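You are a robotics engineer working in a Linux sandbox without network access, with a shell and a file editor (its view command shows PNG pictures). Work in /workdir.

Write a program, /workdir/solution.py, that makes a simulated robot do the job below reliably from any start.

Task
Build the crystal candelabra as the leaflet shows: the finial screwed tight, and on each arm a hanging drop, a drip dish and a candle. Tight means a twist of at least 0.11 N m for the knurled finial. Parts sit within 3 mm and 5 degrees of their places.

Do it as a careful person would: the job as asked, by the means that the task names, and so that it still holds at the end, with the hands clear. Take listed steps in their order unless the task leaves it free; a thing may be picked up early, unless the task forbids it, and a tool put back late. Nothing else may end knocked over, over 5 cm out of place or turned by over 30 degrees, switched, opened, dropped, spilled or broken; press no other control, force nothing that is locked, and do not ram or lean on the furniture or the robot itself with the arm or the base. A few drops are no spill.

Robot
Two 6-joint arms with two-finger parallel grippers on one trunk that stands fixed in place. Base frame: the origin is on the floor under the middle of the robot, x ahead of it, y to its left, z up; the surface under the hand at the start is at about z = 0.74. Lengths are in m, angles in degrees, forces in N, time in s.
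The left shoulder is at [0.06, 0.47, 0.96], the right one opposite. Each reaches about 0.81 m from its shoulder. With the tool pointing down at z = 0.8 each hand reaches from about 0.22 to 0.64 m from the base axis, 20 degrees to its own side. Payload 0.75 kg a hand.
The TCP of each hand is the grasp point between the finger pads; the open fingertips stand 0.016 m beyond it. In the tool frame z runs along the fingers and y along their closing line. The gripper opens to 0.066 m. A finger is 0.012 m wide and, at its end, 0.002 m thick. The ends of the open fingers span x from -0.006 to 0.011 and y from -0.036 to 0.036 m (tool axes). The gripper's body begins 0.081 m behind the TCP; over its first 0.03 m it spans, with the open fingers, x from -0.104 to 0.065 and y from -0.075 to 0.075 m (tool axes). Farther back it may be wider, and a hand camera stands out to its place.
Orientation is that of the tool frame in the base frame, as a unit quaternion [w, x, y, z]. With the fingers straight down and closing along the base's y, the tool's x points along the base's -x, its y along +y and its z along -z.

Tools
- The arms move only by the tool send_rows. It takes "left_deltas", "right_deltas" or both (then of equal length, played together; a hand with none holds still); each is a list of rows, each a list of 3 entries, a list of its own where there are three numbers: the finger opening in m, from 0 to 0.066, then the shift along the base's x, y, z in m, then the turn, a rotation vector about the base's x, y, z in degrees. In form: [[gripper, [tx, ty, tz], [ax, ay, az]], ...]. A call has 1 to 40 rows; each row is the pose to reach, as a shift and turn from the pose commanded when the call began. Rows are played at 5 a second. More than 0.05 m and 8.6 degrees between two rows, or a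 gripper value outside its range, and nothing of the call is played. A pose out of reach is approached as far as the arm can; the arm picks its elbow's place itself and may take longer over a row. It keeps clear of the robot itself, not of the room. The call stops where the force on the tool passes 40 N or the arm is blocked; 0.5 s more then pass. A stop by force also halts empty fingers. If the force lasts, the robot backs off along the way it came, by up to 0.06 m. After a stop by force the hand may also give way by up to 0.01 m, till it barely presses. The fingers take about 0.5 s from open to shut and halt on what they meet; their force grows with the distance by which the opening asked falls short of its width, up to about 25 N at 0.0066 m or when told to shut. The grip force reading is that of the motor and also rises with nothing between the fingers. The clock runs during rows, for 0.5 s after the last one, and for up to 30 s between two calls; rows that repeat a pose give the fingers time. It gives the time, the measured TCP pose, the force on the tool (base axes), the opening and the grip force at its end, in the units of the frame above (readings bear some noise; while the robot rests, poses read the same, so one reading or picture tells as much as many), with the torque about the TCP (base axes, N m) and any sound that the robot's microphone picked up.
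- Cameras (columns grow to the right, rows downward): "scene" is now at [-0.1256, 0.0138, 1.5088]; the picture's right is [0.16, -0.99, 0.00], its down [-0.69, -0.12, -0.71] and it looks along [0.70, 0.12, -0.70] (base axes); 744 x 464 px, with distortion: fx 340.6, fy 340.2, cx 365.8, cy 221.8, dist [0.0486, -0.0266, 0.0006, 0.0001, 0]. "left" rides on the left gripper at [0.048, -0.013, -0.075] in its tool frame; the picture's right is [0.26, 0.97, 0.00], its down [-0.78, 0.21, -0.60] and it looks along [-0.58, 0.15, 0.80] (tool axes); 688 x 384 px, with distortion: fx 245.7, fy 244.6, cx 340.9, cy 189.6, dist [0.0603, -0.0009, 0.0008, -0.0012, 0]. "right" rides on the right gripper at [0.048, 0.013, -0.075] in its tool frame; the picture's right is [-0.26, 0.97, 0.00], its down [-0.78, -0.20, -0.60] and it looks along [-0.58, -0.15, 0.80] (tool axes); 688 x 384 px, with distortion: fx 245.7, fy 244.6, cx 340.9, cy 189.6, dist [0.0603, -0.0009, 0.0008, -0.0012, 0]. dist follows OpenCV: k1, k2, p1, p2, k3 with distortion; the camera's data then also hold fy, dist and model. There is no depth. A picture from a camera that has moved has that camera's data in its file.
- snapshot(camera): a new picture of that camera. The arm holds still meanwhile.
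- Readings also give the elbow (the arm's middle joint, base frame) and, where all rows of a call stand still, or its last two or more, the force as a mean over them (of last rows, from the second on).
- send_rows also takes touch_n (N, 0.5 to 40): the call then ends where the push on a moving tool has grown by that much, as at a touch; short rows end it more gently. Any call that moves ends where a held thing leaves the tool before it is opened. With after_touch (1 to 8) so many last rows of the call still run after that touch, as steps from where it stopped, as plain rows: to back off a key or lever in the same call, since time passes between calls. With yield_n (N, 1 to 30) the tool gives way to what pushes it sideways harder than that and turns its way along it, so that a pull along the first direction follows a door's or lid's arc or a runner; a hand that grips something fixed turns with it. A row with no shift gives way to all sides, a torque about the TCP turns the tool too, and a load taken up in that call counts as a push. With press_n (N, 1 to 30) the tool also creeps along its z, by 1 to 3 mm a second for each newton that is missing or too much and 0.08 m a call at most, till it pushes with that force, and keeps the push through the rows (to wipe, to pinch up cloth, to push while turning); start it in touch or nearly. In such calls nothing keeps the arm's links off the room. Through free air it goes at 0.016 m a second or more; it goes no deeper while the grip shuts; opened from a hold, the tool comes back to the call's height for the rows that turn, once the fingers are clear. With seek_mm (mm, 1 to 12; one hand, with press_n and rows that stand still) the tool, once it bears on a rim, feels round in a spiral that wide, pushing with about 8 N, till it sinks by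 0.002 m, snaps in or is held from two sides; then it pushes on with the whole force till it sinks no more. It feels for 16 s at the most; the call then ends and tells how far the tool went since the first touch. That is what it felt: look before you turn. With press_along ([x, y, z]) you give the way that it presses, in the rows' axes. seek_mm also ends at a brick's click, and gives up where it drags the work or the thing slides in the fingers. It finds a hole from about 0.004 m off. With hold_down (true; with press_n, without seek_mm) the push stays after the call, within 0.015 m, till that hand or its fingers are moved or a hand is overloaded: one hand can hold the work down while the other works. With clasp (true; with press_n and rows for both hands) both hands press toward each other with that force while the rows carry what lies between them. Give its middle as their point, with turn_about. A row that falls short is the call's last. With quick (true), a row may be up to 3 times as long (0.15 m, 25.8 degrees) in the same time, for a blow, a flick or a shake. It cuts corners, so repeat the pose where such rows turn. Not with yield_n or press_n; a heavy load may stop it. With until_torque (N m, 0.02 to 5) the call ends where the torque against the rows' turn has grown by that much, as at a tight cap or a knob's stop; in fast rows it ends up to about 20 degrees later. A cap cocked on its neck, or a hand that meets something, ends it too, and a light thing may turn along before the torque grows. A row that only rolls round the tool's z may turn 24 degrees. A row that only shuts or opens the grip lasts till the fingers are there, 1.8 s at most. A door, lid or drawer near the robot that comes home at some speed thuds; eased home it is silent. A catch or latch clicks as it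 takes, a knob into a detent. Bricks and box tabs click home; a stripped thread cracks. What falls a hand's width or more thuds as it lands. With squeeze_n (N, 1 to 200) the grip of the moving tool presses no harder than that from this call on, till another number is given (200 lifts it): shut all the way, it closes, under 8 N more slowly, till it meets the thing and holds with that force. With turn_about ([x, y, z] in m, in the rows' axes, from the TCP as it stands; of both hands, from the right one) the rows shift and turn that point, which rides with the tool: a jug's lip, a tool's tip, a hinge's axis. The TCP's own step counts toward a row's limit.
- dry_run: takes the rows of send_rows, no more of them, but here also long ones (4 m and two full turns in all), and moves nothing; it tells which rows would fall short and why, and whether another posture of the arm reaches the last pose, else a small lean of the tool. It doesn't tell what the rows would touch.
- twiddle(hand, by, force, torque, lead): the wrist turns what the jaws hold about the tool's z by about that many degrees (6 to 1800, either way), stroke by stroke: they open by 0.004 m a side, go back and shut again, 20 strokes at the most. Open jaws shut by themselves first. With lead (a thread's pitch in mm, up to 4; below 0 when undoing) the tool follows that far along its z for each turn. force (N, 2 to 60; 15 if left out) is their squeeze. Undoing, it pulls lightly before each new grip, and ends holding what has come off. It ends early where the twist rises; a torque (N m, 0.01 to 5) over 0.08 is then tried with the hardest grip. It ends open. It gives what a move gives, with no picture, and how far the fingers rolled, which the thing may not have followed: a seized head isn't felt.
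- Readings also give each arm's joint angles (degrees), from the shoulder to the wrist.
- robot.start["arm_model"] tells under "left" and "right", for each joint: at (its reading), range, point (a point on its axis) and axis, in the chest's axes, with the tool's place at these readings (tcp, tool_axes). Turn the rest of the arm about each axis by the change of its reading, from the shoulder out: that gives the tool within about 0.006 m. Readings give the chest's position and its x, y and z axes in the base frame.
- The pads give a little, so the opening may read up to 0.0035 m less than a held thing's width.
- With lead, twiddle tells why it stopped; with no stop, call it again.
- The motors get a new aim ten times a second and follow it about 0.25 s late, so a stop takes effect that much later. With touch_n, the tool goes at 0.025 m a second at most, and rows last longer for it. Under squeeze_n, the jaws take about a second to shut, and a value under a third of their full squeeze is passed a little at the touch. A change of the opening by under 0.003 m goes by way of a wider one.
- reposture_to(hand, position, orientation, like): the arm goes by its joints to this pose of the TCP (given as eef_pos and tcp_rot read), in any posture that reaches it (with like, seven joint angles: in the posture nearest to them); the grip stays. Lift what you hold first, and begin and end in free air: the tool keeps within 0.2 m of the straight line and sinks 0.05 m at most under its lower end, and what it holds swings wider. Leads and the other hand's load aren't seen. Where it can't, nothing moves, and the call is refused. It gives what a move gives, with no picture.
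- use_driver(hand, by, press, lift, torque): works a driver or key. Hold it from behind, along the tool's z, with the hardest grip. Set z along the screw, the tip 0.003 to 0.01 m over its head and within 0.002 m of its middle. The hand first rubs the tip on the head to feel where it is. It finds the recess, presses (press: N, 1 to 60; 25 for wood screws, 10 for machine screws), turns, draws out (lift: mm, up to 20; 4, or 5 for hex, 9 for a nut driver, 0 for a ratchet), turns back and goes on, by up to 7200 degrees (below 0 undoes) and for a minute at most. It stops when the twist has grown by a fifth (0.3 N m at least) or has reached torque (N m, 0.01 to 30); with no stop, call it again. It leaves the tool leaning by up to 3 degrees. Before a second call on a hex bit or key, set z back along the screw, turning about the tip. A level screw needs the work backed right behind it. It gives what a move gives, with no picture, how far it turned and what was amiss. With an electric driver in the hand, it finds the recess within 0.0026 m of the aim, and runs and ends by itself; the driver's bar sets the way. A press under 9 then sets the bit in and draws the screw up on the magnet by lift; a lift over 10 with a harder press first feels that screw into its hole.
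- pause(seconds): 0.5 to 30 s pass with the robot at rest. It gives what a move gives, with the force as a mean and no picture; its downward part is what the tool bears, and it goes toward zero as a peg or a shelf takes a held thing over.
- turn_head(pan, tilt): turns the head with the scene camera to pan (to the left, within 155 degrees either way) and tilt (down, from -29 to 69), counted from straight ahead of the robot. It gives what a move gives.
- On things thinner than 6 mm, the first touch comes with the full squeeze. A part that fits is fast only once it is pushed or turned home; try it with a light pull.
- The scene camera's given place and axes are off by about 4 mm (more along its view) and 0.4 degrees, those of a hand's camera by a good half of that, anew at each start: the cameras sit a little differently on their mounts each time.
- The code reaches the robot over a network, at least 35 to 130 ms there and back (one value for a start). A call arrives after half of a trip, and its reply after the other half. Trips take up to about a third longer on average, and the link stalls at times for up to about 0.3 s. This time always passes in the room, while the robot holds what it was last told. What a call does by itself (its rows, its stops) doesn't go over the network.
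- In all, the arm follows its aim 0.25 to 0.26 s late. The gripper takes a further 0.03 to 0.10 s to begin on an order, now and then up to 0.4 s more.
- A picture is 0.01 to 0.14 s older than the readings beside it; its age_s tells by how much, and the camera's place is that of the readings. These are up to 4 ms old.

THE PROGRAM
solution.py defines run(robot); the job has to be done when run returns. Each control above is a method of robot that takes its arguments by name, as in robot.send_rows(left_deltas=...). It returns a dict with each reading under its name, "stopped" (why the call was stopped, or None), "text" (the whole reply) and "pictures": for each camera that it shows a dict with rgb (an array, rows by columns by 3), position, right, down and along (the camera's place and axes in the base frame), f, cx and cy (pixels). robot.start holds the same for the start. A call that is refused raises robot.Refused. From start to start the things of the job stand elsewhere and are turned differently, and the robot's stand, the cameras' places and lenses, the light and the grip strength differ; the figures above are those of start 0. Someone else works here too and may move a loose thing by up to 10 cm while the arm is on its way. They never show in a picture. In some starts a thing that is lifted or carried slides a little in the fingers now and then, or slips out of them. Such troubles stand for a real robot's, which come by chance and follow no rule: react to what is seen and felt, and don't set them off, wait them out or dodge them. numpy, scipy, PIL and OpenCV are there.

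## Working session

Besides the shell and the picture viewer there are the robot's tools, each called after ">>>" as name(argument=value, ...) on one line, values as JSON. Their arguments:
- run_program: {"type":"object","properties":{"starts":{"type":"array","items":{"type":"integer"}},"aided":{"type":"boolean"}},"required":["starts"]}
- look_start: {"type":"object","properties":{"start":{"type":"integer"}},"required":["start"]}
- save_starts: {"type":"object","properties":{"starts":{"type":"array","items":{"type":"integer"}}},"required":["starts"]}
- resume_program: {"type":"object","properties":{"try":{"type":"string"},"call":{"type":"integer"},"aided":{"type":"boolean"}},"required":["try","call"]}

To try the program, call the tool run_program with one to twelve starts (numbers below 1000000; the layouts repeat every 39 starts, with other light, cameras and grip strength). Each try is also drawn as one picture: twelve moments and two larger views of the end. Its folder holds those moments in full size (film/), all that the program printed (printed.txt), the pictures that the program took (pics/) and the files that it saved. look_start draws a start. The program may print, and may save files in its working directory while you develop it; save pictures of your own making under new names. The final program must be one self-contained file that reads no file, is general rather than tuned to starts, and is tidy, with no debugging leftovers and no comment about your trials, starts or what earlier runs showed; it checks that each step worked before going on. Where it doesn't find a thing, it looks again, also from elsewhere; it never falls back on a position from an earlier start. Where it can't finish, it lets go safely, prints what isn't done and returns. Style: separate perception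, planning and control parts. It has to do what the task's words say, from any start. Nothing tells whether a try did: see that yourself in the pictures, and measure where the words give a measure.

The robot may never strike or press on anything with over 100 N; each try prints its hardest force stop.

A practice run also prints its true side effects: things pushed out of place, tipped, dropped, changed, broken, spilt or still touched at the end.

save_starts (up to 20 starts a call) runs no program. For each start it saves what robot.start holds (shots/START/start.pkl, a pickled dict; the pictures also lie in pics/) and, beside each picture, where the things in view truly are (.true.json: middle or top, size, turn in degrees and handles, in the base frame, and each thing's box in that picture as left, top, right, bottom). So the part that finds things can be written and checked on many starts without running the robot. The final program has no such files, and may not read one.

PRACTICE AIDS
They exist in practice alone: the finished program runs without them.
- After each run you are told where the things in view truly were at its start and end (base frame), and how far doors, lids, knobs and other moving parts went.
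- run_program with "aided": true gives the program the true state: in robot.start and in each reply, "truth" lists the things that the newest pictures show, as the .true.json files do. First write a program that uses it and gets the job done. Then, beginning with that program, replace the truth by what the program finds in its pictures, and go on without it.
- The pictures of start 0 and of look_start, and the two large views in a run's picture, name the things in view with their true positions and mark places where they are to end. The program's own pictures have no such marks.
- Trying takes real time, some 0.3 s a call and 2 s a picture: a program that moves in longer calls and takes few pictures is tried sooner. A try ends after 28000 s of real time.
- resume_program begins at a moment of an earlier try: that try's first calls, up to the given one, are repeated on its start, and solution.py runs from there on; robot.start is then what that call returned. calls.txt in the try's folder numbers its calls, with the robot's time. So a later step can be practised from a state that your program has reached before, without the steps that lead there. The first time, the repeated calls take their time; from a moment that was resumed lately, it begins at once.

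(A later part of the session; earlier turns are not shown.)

View /tmp/a.png

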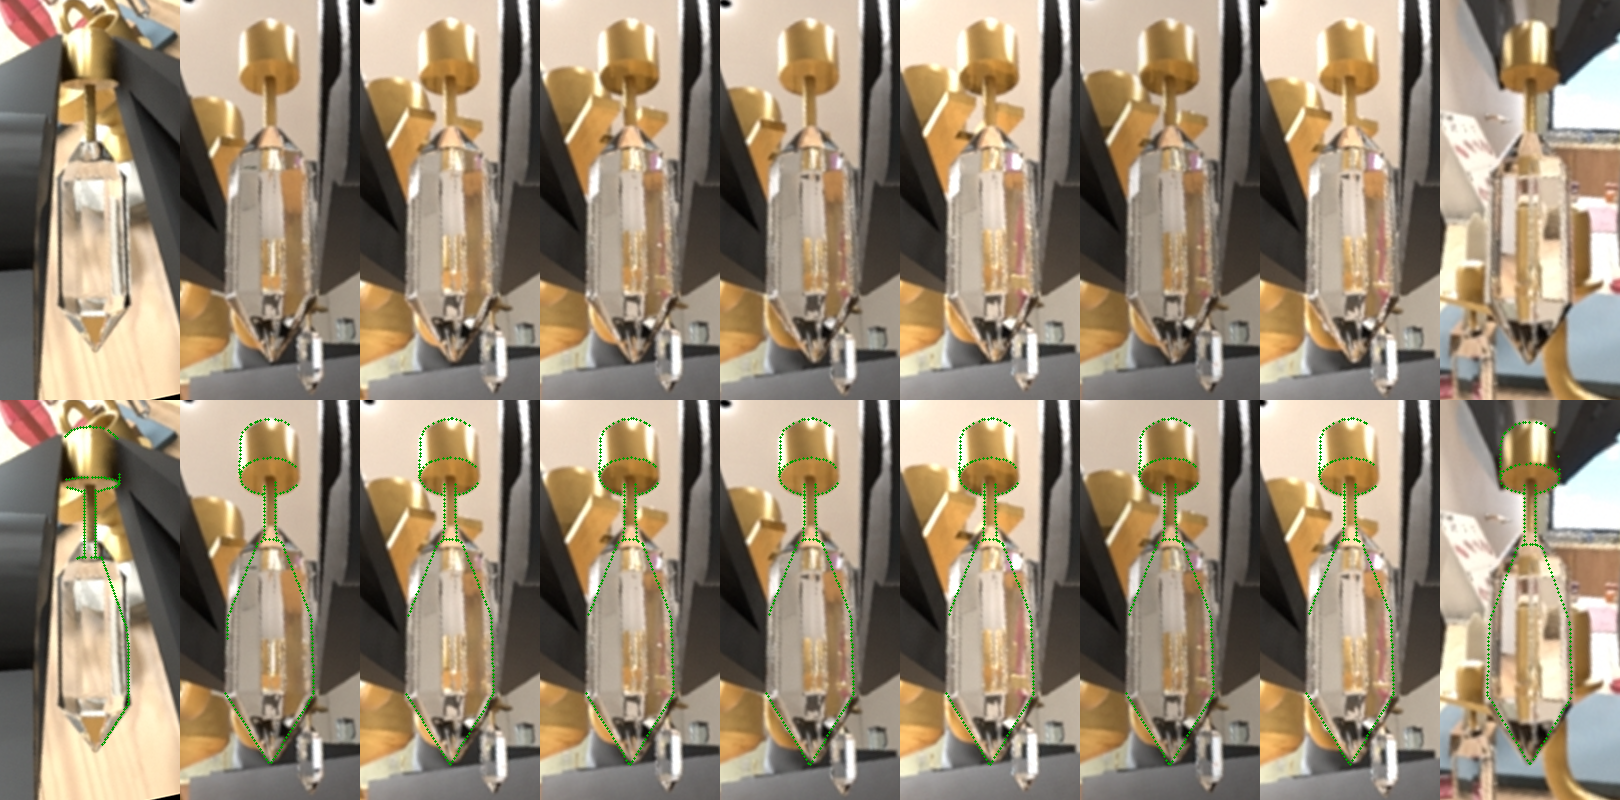

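```bash
cd /workdir; cp -r src /tmp/src_022; mkdir -p backup; cp -r src backup/src_022; wc -l src/*; cat src/00_head.py src/10_geometry.py src/20_models.py
```

```text
    18 src/00_head.py
   157 src/10_geometry.py
   360 src/20_models.py
   296 src/30_pictures.py
   287 src/32_world.py
   218 src/40_finding.py
   589 src/50_planning.py
   188 src/60_control.py
   486 src/70_skills.py
   186 src/80_job.py
  2785 total
"""Builds the crystal candelabra with two arms, three cameras and 3-D models of the parts.

The file has four parts: shared geometry, perception, planning and control, and ends with the job itself.
Lengths are in metres and angles in degrees, except in the part drawings, which are in millimetres.
"""
import itertools
from contextlib import suppress
from dataclasses import dataclass, field, replace
from functools import cache, cached_property

import cv2
import numpy as np
from scipy import ndimage
from scipy.linalg import block_diag
from scipy.sparse.csgraph import dijkstra
from scipy.spatial.transform import Rotation

cv2.setNumThreads(1)


# ======================================================================================================================
# Geometry
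# ======================================================================================================================

MM = 0.001
X, Y, Z = np.eye(3)


def unit(v):
    v = np.asarray(v, float)
    return v / np.maximum(np.linalg.norm(v, axis=-1, keepdims=True), 1e-12)


def length(v):
    return float(np.linalg.norm(v))


def rotation(vector):
    """The matrix of a rotation vector in radians."""
    return cv2.Rodrigues(np.asarray(vector, float))[0]


def rotation_vector(matrix):
    return Rotation.from_matrix(matrix).as_rotvec()


def about(axis, degrees):
    return rotation(np.asarray(axis) * np.radians(degrees))


def pose(position=(0, 0, 0), turn=np.eye(3)):
    """A 4 x 4 frame, or an array of them."""
    frame = np.zeros(np.broadcast_shapes(np.shape(position)[:-1], np.shape(turn)[:-2]) + (4, 4))
    frame[..., :3, :3], frame[..., :3, 3], frame[..., 3, 3] = turn, position, 1
    return frame


def inverse(frame):
    back = np.swapaxes(frame[..., :3, :3], -1, -2)
    return pose(-(back @ frame[..., :3, 3:])[..., 0], back)


def apply(frame, points):
    """Points carried by a frame; an array of frames gives one set of points for each."""
    shift = frame[:3, 3] if frame.ndim == 2 else frame[..., None, :3, 3]
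    return np.asarray(points) @ np.swapaxes(frame[..., :3, :3], -1, -2) + shift


def shifted(frame, shift):
    return pose(frame[..., :3, 3] + shift, frame[..., :3, :3])


def nudged(frame, step):
    """The frame moved by step[:3] and turned about its own origin by step[3:] (radians), both in the parent's axes."""
    return pose(frame[:3, 3] + step[:3], rotation(step[3:]) @ frame[:3, :3])


def difference(frame, reference):
    """The step that nudges the reference onto the frame."""
    return np.r_[frame[:3, 3] - reference[:3, 3], rotation_vector(frame[:3, :3] @ reference[:3, :3].T)]


def turned_about(frame, turn, point):
    return pose(point + turn @ (frame[:3, 3] - point), turn @ frame[:3, :3])


def angle_between(a, b):
    return float(np.degrees(np.arccos(np.clip(unit(a) @ unit(b), -1, 1))))


def aligning(a, b):
    """The smallest rotation that takes direction a to direction b."""
    axis = np.cross(a, b)
    if length(axis) < 1e-9:
        axis = np.cross(a, X if abs(unit(a)[0]) < 0.9 else Y)
    return about(unit(axis), angle_between(a, b))


def heading(v):
    return float(np.degrees(np.arctan2(v[1], v[0])))


def wrapped(degrees, period=360):
    return (degrees + period / 2) % period - period / 2


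def skew(v):
    return np.array([[0, -v[2], v[1]], [v[2], 0, -v[0]], [-v[1], v[0], 0]])


def sphere_gaps(centres, radii, others, other_radii):
    """For each set of spheres, the least gap to one other set."""
    squares = (centres ** 2).sum(-1)[..., None] + (others ** 2).sum(-1) - 2 * centres @ others.T
    return (np.sqrt(np.maximum(squares, 0)) - radii[:, None] - other_radii).min((-1, -2))


class Mesh:
    """Triangles with outward normals and their edges, from pieces of (vertices in mm, faces, material)."""

    def __init__(self, *pieces):
        starts = np.cumsum([0] + [len(piece[0]) for piece in pieces])
        self.vertices = np.vstack([piece[0] for piece in pieces]) * MM
        self.faces = np.vstack([piece[1] + start for piece, start in zip(pieces, starts)])
        self.material = np.concatenate([np.full(len(piece[1]), piece[2]) for piece in pieces])
        corners = self.vertices[self.faces]
        self.normals = unit(np.cross(corners[:, 1] - corners[:, 0], corners[:, 2] - corners[:, 0]))
        self.offsets = (self.normals * corners[:, 0]).sum(1)
        sides = np.sort(self.faces[:, [0, 1, 1, 2, 2, 0]].reshape(-1, 2), axis=1)
        order = np.lexsort(sides.T)
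        shared = np.flatnonzero((sides[order[1:]] == sides[order[:-1]]).all(1))
        self.edges = sides[order[shared]]
        self.beside = np.c_[order[shared], order[shared + 1]] // 3
        self.sharp = (self.normals[self.beside[:, 0]] * self.normals[self.beside[:, 1]]).sum(1) < 0.5
        self.middle = (self.vertices.min(0) + self.vertices.max(0)) / 2
        self.radius = np.linalg.norm(self.vertices - self.middle, axis=1).max()


def skin(rings, material):
    """A surface over closed rings of points; the rings run anticlockwise about the way from one to the next."""
    rings = np.asarray(rings, float)
    count, size = rings.shape[:2]
    index = np.arange(count * size).reshape(count, size)
    a, b = index[:-1], np.roll(index[:-1], -1, axis=1)
    c, d = np.roll(index[1:], -1, axis=1), index[1:]
    faces = np.r_[np.stack([a, b, c], -1).reshape(-1, 3), np.stack([a, c, d], -1).reshape(-1, 3)]
    return rings.reshape(-1, 3), faces, material


def lathe(profile, material, at=(0, 0, 0), sides=24):
    """A body turned about z; the profile of (radius, z) goes up the outside."""
    turns = np.linspace(0, 2 * np.pi, sides, endpoint=False)
    grow = 2 / (1 + np.cos(np.pi / sides))
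    rings = [np.c_[grow * max(r, 0.01) * np.cos(turns), grow * max(r, 0.01) * np.sin(turns), np.full(sides, z)]
             for r, z in profile]
    return skin(np.array(rings) + at, material)


def slab(profile, material, at=(0, 0, 0), turn=0):
    """Like a lathe with a rectangular section; the profile holds (half length, half width, z)."""
    rings = [[(a, b, z), (-a, b, z), (-a, -b, z), (a, -b, z)] for a, b, z in np.maximum(profile, [0.01, 0.01, -1e3])]
    return skin((np.array(rings) + at) @ about(Z, turn).T, material)


def box(xs, ys, zs, material):
    a, b = (xs[1] - xs[0]) / 2, (ys[1] - ys[0]) / 2
    return slab([(0, 0, zs[0]), (a, b, zs[0]), (a, b, zs[1]), (0, 0, zs[1])], material, (np.mean(xs), np.mean(ys), 0))


def tube(path, radius, material, sides=10):
    """A round tube along a path of (x, z) points."""
    middle = np.insert(np.asarray(path, float), 1, 0, axis=1)
    across = np.cross(Y, unit(np.gradient(middle, axis=0)))
    turns = np.linspace(0, 2 * np.pi, sides, endpoint=False)[:, None]
    radius = radius * 2 / (1 + np.cos(np.pi / sides))
    return skin([p + radius * (np.cos(turns) * n + np.sin(turns) * Y) for p, n in zip(middle, across)], material)


# ======================================================================================================================
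# Models of the parts
# ======================================================================================================================

TABLE = 0.74
BOARD_TOP, BOARD_HALF = TABLE + 0.014, np.array([0.12, 0.16])
FOOT = 0.08  # the radius of the stand's marble foot
LEAFLET_HALF, LEAFLET_HEIGHT, LEAFLET_LEAN = 0.212, 0.303, 30
BRASS, PINK, BLUE, OAK, CREAM, MARBLE, GLASS, SHADE = range(8)
PAD = np.array([0.0035, 0, 0.008])  # where a gripped spot lies in the tool frame
WIDE_OPEN = 0.066


@dataclass
class Grasp:
    frame: np.ndarray  # the tool in the part's frame
    width: float
    cost: float = 0.0
    axis: np.ndarray = None  # the way in which the gripped stretch runs, in the part's frame
    handicap: float = 0.0  # a further cost for putting the part in, where it may twist in the fingers
    spare: float = 0.018  # by how much the fingers open beyond its width

    @property
    def opening(self):
        return min(self.width + self.spare, WIDE_OPEN)


def grasps_at(spot, width, leans, cost=0.0, axis=Z, turns=(0,), pad=PAD, handicap=0.0):
    """Grasps across a stretch of a part; a lean of 0 comes down its axis and a turn of 0 closes along y."""
    found = []
    for lean, turn, roll in itertools.product(leans, turns, (0, 180)):
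        tool = aligning(Z, axis) @ about(Z, turn) @ about(Y, 180 - lean) @ about(Z, roll)
        found.append(Grasp(pose(np.array(spot) * MM - tool @ pad, tool), width * MM, cost, unit(axis), handicap))
    return found


@dataclass(eq=False)
class Kind:
    name: str
    mesh: Mesh
    round: bool = True
    count: int = 1
    lying: float = 90  # the tilt of a round part that has fallen over
    holds: list = field(default_factory=list)

    @property
    def material(self):
        return self.mesh.material[0]

    @cached_property
    def grasps(self):
        """The holds in which only the pads touch the part."""
        def gap(grasp, opening, back):
            spheres = hand_spheres(opening)
            return (self.distance(apply(grasp.frame, spheres[:, :3] - back * Z)) - spheres[:, 3]).min()
        return [grasp for grasp in self.holds if gap(grasp, grasp.width, 0) > -0.0025
                and min(gap(grasp, grasp.opening, back) for back in (0, 0.012, 0.025, 0.04)) > 0.002]

    @cached_property
    def costs(self):
        return np.array([grasp.cost for grasp in self.grasps])

    @property
    def spins(self):
        """The turns that leave the part looking the same."""
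        return pose(turn=turns_about(2, np.arange(0, 360 if self.round else 1, 15)))

    @cached_property
    def holding_hands(self):
        """The middles of the gripper's spheres in each grasp."""
        return np.array([apply(grasp.frame, hand_spheres(grasp.width + 0.01)[:, :3]) for grasp in self.grasps])

    @cache
    def partners(self, index):
        """Which grasps leave room for the other hand to take the part over with this one."""
        grasp = self.grasps[index]
        spheres = hand_spheres(grasp.opening)
        return np.any([sphere_gaps(self.holding_hands, spheres[:, 3], centres, spheres[:, 3]) > 0.005
                       for centres in apply(self.spins[::2] @ grasp.frame, spheres[:, :3])], axis=0)

    @cached_property
    def core(self):
        """Points just inside the part, where it has its main colour."""
        points, materials, normals = self.surface
        points = (points - 0.0015 * normals)[materials == self.material]
        points = points[np.unique(np.floor(points / 0.008), axis=0, return_index=True)[1]]
        return points[::1 + len(points) // 90]

    @cached_property
    def resting_turns(self):
        """Ways in which the part may lie about."""
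        if not self.round:
            return Rotation.random(2500, random_state=0).as_matrix()
        tilts = turns_about(0, np.array([0, 15, 30, 180] if self.lying == 180 else [0, self.lying, 180]))
        headings = turns_about(2, np.arange(0, 360, 20))
        return (headings[:, None, None] @ tilts[:, None] @ headings[::3]).reshape(-1, 3, 3)

    @cached_property
    def steady_turns(self):
        """Ways to set the part down, and what speaks against each."""
        headings = turns_about(2, np.arange(0, 360, 20))
        if not self.round:
            sides = (headings[:, None] @ turns_about(0, np.array([-90, 90]))).reshape(-1, 3, 3)
            return sides, np.zeros(len(sides))
        upright = headings if self.mesh.vertices[self.mesh.vertices[:, 2] < MM, 0].max() > 0.01 else headings[:0]
        fallen = (headings[:, None] @ about(X, self.lying) @ headings[::2]).reshape(-1, 3, 3)
        return np.r_[upright, fallen], np.r_[np.zeros(len(upright)), np.full(len(fallen), 4)]

    @property
    def wobble(self):
        """How much a search may turn the part about the room's axes, in radians."""
        return [0.15] * 3 if not self.round or self.lying == 180 else [0, 0, 0.25]

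    @cached_property
    def surface(self):
        """Points strewn densely over the surface, with the material and the normal at each."""
        corners = self.mesh.vertices[self.mesh.faces]
        area = np.linalg.norm(np.cross(corners[:, 1] - corners[:, 0], corners[:, 2] - corners[:, 0]), axis=1) / 2
        random = np.random.default_rng(0)
        faces = random.choice(len(area), int(2.5 * area.sum() / self.cell ** 2), p=area / area.sum())
        points = np.einsum("nk,nki->ni", random.dirichlet(np.ones(3), len(faces)), corners[faces])
        return points, self.mesh.material[faces], self.mesh.normals[faces]

    @property
    def cell(self):
        return 0.0015 if self.mesh.radius < 0.1 else 0.003

    @cached_property
    def shell(self):
        """A few surface points that stand for the part where it moves."""
        points = self.surface[0]
        return points[np.unique(np.floor(points / 0.011), axis=0, return_index=True)[1]]

    @cached_property
    def distances(self):
        points = self.surface[0]
        corner = points.min(0) - 0.012
        cells = tuple(np.rint((points - corner) / self.cell).astype(int).T)
        nearest = np.full(np.rint((points.max(0) + 0.012 - corner) / self.cell).astype(int) + 1, -1, np.int32)
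        nearest[cells] = np.arange(len(points))
        hits = nearest[tuple(ndimage.distance_transform_edt(nearest < 0, return_distances=False, return_indices=True))]
        centres = np.moveaxis(np.indices(nearest.shape, np.float32), 0, -1) * self.cell + corner.astype(np.float32)
        gap = np.linalg.norm(centres - points.astype(np.float32)[hits], axis=-1)
        return corner, np.where(ndimage.binary_fill_holes(nearest >= 0) & (nearest < 0), -gap, gap)

    def distance(self, points):
        """The distance from the part to points in its frame; an underestimate far away."""
        corner, grid = self.distances
        place = (points - corner) / self.cell
        inside = np.clip(place, 0, np.array(grid.shape) - 1)
        near = grid[tuple(np.moveaxis(np.rint(inside).astype(int), -1, 0))]
        beyond = np.linalg.norm(place - inside, axis=-1) * self.cell
        return np.where(beyond > 0, np.hypot(near, beyond), near)


def fork():
    outline = [(81, -10), (138.2, -10), (138.2, -2.7), (121.7, -2.7), (121.7, 2.7), (138.2, 2.7), (138.2, 10), (81, 10)]
    vertices, faces, _ = skin([[(x, y, z) for x, y in outline] for z in (17.4, 20.3)], BRASS)
    lid = np.array([(0, 1, 2), (0, 2, 3), (0, 3, 4), (0, 4, 7), (4, 5, 6), (4, 6, 7)])
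    return vertices, np.r_[faces, lid[:, ::-1], lid + 8], BRASS


def board(*blocks):
    return Mesh(box((-120, 120), (-160, 160), (0, 14), BLUE),
                *[box((x - half, x + half), (y - half, y + half), (13, top), OAK) for x, y, half, top in blocks])


LEANS = range(0, 181, 15)
SIDEWAYS = range(30, 151, 15)
ALL_ROUND = range(0, 360, 30)

STAND = Kind("stand", Mesh(
    lathe([(0, 0), (80, 0), (80, 22.7), (74.9, 26.2), (0, 26.2)], MARBLE, sides=48),
    lathe([(33.4, 25), (33.4, 29.9), (10.9, 47.3), (8.9, 54.9), (15.6, 67), (9, 79.8), (12.2, 85.7), (33.7, 90.8),
           (39.8, 97.1), (39.8, 119), (0, 119)], BRASS, sides=36),
    lathe([(3.7, 118), (3.7, 235), (0, 235)], BRASS, sides=12),
    *[slab([(7.1, 4, 118.5), (7.1, 4, 119.05), (0, 0, 119.05)], SHADE, (26, 0, 0), turn) for turn in (0, 120, 240)]),
    round=False, holds=grasps_at((0, 0, 55), 27, range(55, 81, 5), turns=range(0, 360, 15), pad=PAD - 0.004 * Z)
    + grasps_at((0, 0, 67), 31, range(55, 81, 5), turns=range(0, 360, 15), pad=PAD - 0.004 * Z))
COLUMN = Kind("column", Mesh(
    lathe([(4.6, 0), (12.8, 0), (13.8, 5.1), (9, 14.8), (9.2, 31.5), (16.5, 57.6), (16.5, 71.1), (9.4, 92), (11.9, 105),
           (4.6, 105), (4.6, 0)], PINK)),
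    holds=grasps_at((0, 0, 64), 33, LEANS) + grasps_at((0, 0, 23), 18, range(60, 121, 15), 1.0))
SCREWING = grasps_at((0, 0, 9.5), 27.5, [0], pad=0.007 * Z)[0]  # along the axis, so that the wrist's roll turns the finial
FINIAL = Kind("finial", Mesh(
    lathe([(0, 0), (12, 0), (14, 2.2), (14, 15.8), (7.8, 19.7), (0, 19.7)], BRASS),
    lathe([(7.8, 19.7), (11.5, 25.5), (14, 32.2), (10.5, 39.5), (0, 50)], GLASS, sides=12)),
    holds=[SCREWING] + grasps_at((0, 0, 9.5), 27.5, LEANS[1:], 0.4) + grasps_at((0, 0, 32), 27, SIDEWAYS, 3.0))
ARM = Kind("arm", Mesh(
    box((-7.1, 7.1), (-3.3, 3.3), (-19, 0), BRASS),
    box((-6.7, 6.7), (-5.8, 5.8), (0, 19), BRASS),
    tube([(0, 18), (0.3, 34.2), (5.5, 42.1), (18.6, 44.1), (29.7, 41), (35.5, 33.2), (40.7, -1.9), (45.5, -8.8),
          (53.3, -12.5), (68, -12.4), (76.1, -7.5), (80, 0.1), (80.2, 24.6)], 4.8, BRASS),
    lathe([(0, 23.6), (6, 23.6), (19, 32.8), (19, 35.5), (14.5, 35.5), (13.5, 61.4), (11.2, 61.4), (11.2, 39.3),
           (0, 39.3)], BRASS, (80.2, 0, 0)),
    fork()), round=False, count=3,
    holds=grasps_at((80.2, 0, 48), 28, range(0, 136, 15), 0.3, turns=(90, 270))
    + grasps_at((80.2, 0, 48), 28, range(0, 136, 15), 0.3, turns=(60, 120, 240, 300), handicap=1.6)
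    + grasps_at((80.2, 0, 48), 28, range(0, 136, 15), 0.5, turns=(0, 30, 150, 180, 210, 330), handicap=5)
    + grasps_at((37, 0, 24), 9.6, range(0, 136, 15), 1.0, axis=(-0.15, 0, 1), turns=ALL_ROUND, handicap=5)
    + grasps_at((14, 0, 44), 9.6, range(0, 91, 15), 1.0, turns=(0, 180), handicap=6)
    + grasps_at((0, 0, 12), 11.6, range(0, 136, 15), 0.6, turns=(0, 90, 180, 270), handicap=1))
DROP = Kind("drop", Mesh(
    lathe([(0, 65.1), (2.1, 65.1), (7.4, 66.9), (7.4, 78), (5.6, 80), (0, 80)], BRASS, sides=16),
    lathe([(1.4, 47), (1.4, 66)], BRASS, sides=10),
    lathe([(0, 0), (9, 14), (9, 30), (3, 48), (0, 48)], GLASS, sides=12)), count=3,
    holds=grasps_at((0, 0, 73), 14.8, range(0, 136, 15), pad=PAD + 0.002 * Z) + grasps_at((0, 0, 24), 18, range(60, 181, 15), 1.0))
DISH = Kind("dish", Mesh(
    lathe([(14.8, 0), (19, 0), (26.8, 5.1), (27.5, 14), (25.5, 14), (24.4, 7.8), (14.8, 2.8), (14.8, 0)], PINK, sides=32)),
    count=3, lying=180, holds=grasps_at((0, 0, 10), 54.5, LEANS))
CANDLE = Kind("candle", Mesh(lathe([(0, 0), (10.8, 0), (9.2, 112.9), (3, 121.9), (0, 121.9)], CREAM)), count=3,
              holds=grasps_at((0, 0, 95), 19, range(0, 121, 15), 0.3) + grasps_at((0, 0, 60), 20, SIDEWAYS)
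              + grasps_at((0, 0, 25), 21, range(60, 181, 15), 0.5))
ARM_BOARD = Kind("arm board", board(*[(-30, y, 13.9, 48.7) for y in (-100, 0, 100)]), round=False)
CANDLE_BOARD = Kind("candle board", board(*[(x, -110, 15.9, 48.7) for x in (-80, 0, 80)],
                                          *[(x, 100, 17.2, 34.7) for x in (-80, 0, 80)]), round=False)

PARTS = (COLUMN, FINIAL, ARM, DROP, DISH, CANDLE)
HOLDERS = {ARM: [pose((-0.03, y, 0.0487), about(Y, 3)) for y in (-0.1, 0, 0.1)],
           DROP: [pose((x, -0.11, 0.014)) for x in (-0.08, 0, 0.08)],
           CANDLE: [pose((x, 0.1, 0.014)) for x in (-0.08, 0, 0.08)]}

# Where the parts belong: column, finial and arms in the stand's frame, the others in their arm's.
SOCKETS = [pose(turn=about(Z, turn)) @ pose((0.026, 0, 0.1174)) for turn in (0, 120, 240)]
SEATS = {COLUMN: pose((0, 0, 0.119)), FINIAL: pose((0, 0, 0.2316)), DROP: pose((0.1242, 0, -0.045)),
         DISH: pose((0.0802, 0, 0.0355)), CANDLE: pose((0.0802, 0, 0.0388))}
DROOP = pose(turn=about(Y, 2.2))  # how an arm comes to rest in its socket
# Offsets from the seat: where the part first meets its counterpart, and where its straight way in ends.
WAYS_IN = {kind: np.array(way) * MM for kind, way in {
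    COLUMN: [(0, 0, 116), (0, 0, 0)], FINIAL: [(0, 0, 3.4), (0, 0, 0)], ARM: [(0, 0, 19.8), (0, 0, 0)],
    DROP: [(15.4, 0, 7.5), (0, 0, 7.5)], DISH: [(0, 0, 25.9), (0, 0, 0)], CANDLE: [(0, 0, 22.6), (0, 0, 0)]}.items()}
WAITING = 0.012  # how far before its counterpart a part is held for a last look
THREAD, PITCH = 0.0076, 0.00125  # how far the finial goes down its thread from there, in all and per turn
TIPS = {kind: np.zeros(3) for kind in PARTS} | {ARM: -0.019 * Z, DROP: 0.058 * Z}  # what meets the counterpart first


def finished(stand):
    """The kinds and frames of all parts of the finished candelabra, with its stand at this frame."""
    arms = stand @ np.array(SOCKETS)
    return ([(STAND, stand), (COLUMN, stand @ SEATS[COLUMN]), (FINIAL, stand @ SEATS[FINIAL])] + [(ARM, arm) for arm in arms]
            + [(kind, arm @ SEATS[kind]) for kind in (DROP, DISH, CANDLE) for arm in arms])


def way_in(kind):
    first, last = WAYS_IN[kind]
    return unit(last - first)


def short_of(kind, distance):
    """The offset from the seat at which a part is that far from meeting its counterpart."""
    return WAYS_IN[kind][0] - distance * way_in(kind)


# ======================================================================================================================
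# Model of the robot
# ======================================================================================================================

SIDES = ("left", "right")
JOINT_LOW = np.array([-120, -100, 17, -170, 22, -170])
JOINT_HIGH = np.array([120, 66, 160, 170, 115, 170])
UPPER_ARM, FOREARM, HAND = np.array([0.06, 0, 0.3]), 0.3, 0.2
STRETCHED = 17  # the elbow reads about 11 degrees when the arm is straight
FINGER_TIP = 0.0143
PLATFORM_EDGE, PLATFORM_TOP = 0.18, 0.845  # the plate that carries the arms
STIFFNESS = np.array([155, 320, 230, 80, 50, 15])  # of the joints, in N m per radian
PAD_STIFFNESS = 11  # of a gripped part against twisting, in N m per radian


def shoulder(side):
    return np.array([0.06, 0.47 if side == "left" else -0.47, 0.96])


def handedness(side):
    return -1 if side == "left" else 1


def turns_about(axis, degrees):
    """Rotation matrices about axis 0, 1 or 2 for an array of angles."""
    c, s = np.cos(np.radians(degrees)), np.sin(np.radians(degrees))
    i, j = (axis + 1) % 3, (axis + 2) % 3
    matrix = np.zeros(np.shape(degrees) + (3, 3))
    matrix[..., axis, axis] = 1
    matrix[..., i, i], matrix[..., i, j], matrix[..., j, i], matrix[..., j, j] = c, -s, s, c
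    return matrix


def linkage(side, joints):
    """The tool frames and the elbows for an array of six joint angles each."""
    q = np.moveaxis(np.asarray(joints, float), -1, 0)
    sign = handedness(side)
    upper = turns_about(2, sign * q[0]) @ turns_about(1, q[1])
    lower = upper @ turns_about(1, q[2] - 90)
    tool = lower @ turns_about(0, sign * q[3]) @ turns_about(1, q[4]) @ turns_about(0, sign * q[5]) @ turns_about(1, 90)
    elbow = shoulder(side) + upper @ UPPER_ARM
    return pose(elbow + FOREARM * lower[..., 0] + HAND * tool[..., 2], tool), elbow


def forward(side, joints):
    return linkage(side, joints)[0]


def joints_for(side, tools):
    """The joint angles for an array of tool frames, and by how many degrees they keep within their limits."""
    wrist = tools[..., :3, 3] - HAND * tools[..., :3, 2] - shoulder(side)
    upper, crook = length(UPPER_ARM), np.degrees(np.arctan2(UPPER_ARM[0], UPPER_ARM[2]))
    reach = np.linalg.norm(wrist, axis=-1)
    arc = lambda cosine: np.degrees(np.arccos(np.clip(cosine, -1, 1)))
    swing = np.degrees(np.arctan2(wrist[..., 1], wrist[..., 0]))
    lift = arc(wrist[..., 2] / reach) - arc((upper ** 2 + reach ** 2 - FOREARM ** 2) / (2 * upper * reach)) - crook
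    bend = 180 + crook - arc((upper ** 2 + FOREARM ** 2 - reach ** 2) / (2 * upper * FOREARM))
    rest = np.swapaxes(turns_about(2, swing) @ turns_about(1, lift + bend - 90), -1, -2) @ tools[..., :3, :3]
    twist = np.degrees(np.arctan2(rest[..., 1, 2], -rest[..., 2, 2]))
    roll = np.degrees(np.arctan2(rest[..., 0, 1], -rest[..., 0, 0]))
    sign = handedness(side)
    joints = np.stack([sign * swing, lift, bend, sign * twist, arc(rest[..., 0, 2]), sign * roll], -1)
    return joints, joint_room(joints)


def joint_room(joints):
    return np.minimum(joints - JOINT_LOW, JOINT_HIGH - joints).min(-1)


def levers(side, joints, point):
    """How a point of the tool moves for a radian of each joint: 6 x 3."""
    points = apply(forward(side, joints + np.r_[np.zeros((1, 6)), 0.01 * np.eye(6)]), point[None])[:, 0]
    return (points[1:] - points[0]) / np.radians(0.01)


def strain(side, joints, point, force):
    """By how many degrees the joints must be led on for a point of the tool to push with this force."""
    return np.degrees(levers(side, joints, point) @ force / STIFFNESS)


def finger_section(z):
    """The least and greatest x and y of a finger at the tool's z; y counts outward from the jaw's opening."""
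    back = np.minimum((FINGER_TIP - z) / 0.07, 1)
    return tuple(MM * (tip + back * (root - tip)) for tip, root in ((-1, -25), (9, 23), (0, 6.5), (2, 31)))


def finger_spheres():
    spheres = []
    for z in np.array([13.5, 9, 3, -4, -12, -21, -32, -45, -60]) * MM:
        x0, x1, y0, y1 = finger_section(z)
        radius = (y1 - y0) / 2
        spheres += [(x, y0 + radius, z, radius + 0.02 * (FINGER_TIP - z)) for x in np.linspace(x0 + radius, x1 - radius, 3)]
    return np.array(spheres)


FINGER = finger_spheres()
HOUSING = MM * np.array([(x, y, -94, 25) for x in (-11, 11) for y in (-56, -28, 0, 28, 56)]
                        + [(48, -10, -86, 20), (48, 10, -86, 20), (-48, 0, -122, 25), (-87, 0, -117, 37),
                           (0, 0, -135, 36), (0, 0, -168, 36), (0, 0, -200, 38)])


def hand_spheres(opening):
    """Spheres (x, y, z, radius) that cover the gripper, in the tool frame; the fingers' come first."""
    finger = FINGER + [0, opening / 2, 0, 0]
    return np.r_[finger, finger * [1, -1, 1, 1], HOUSING]
```

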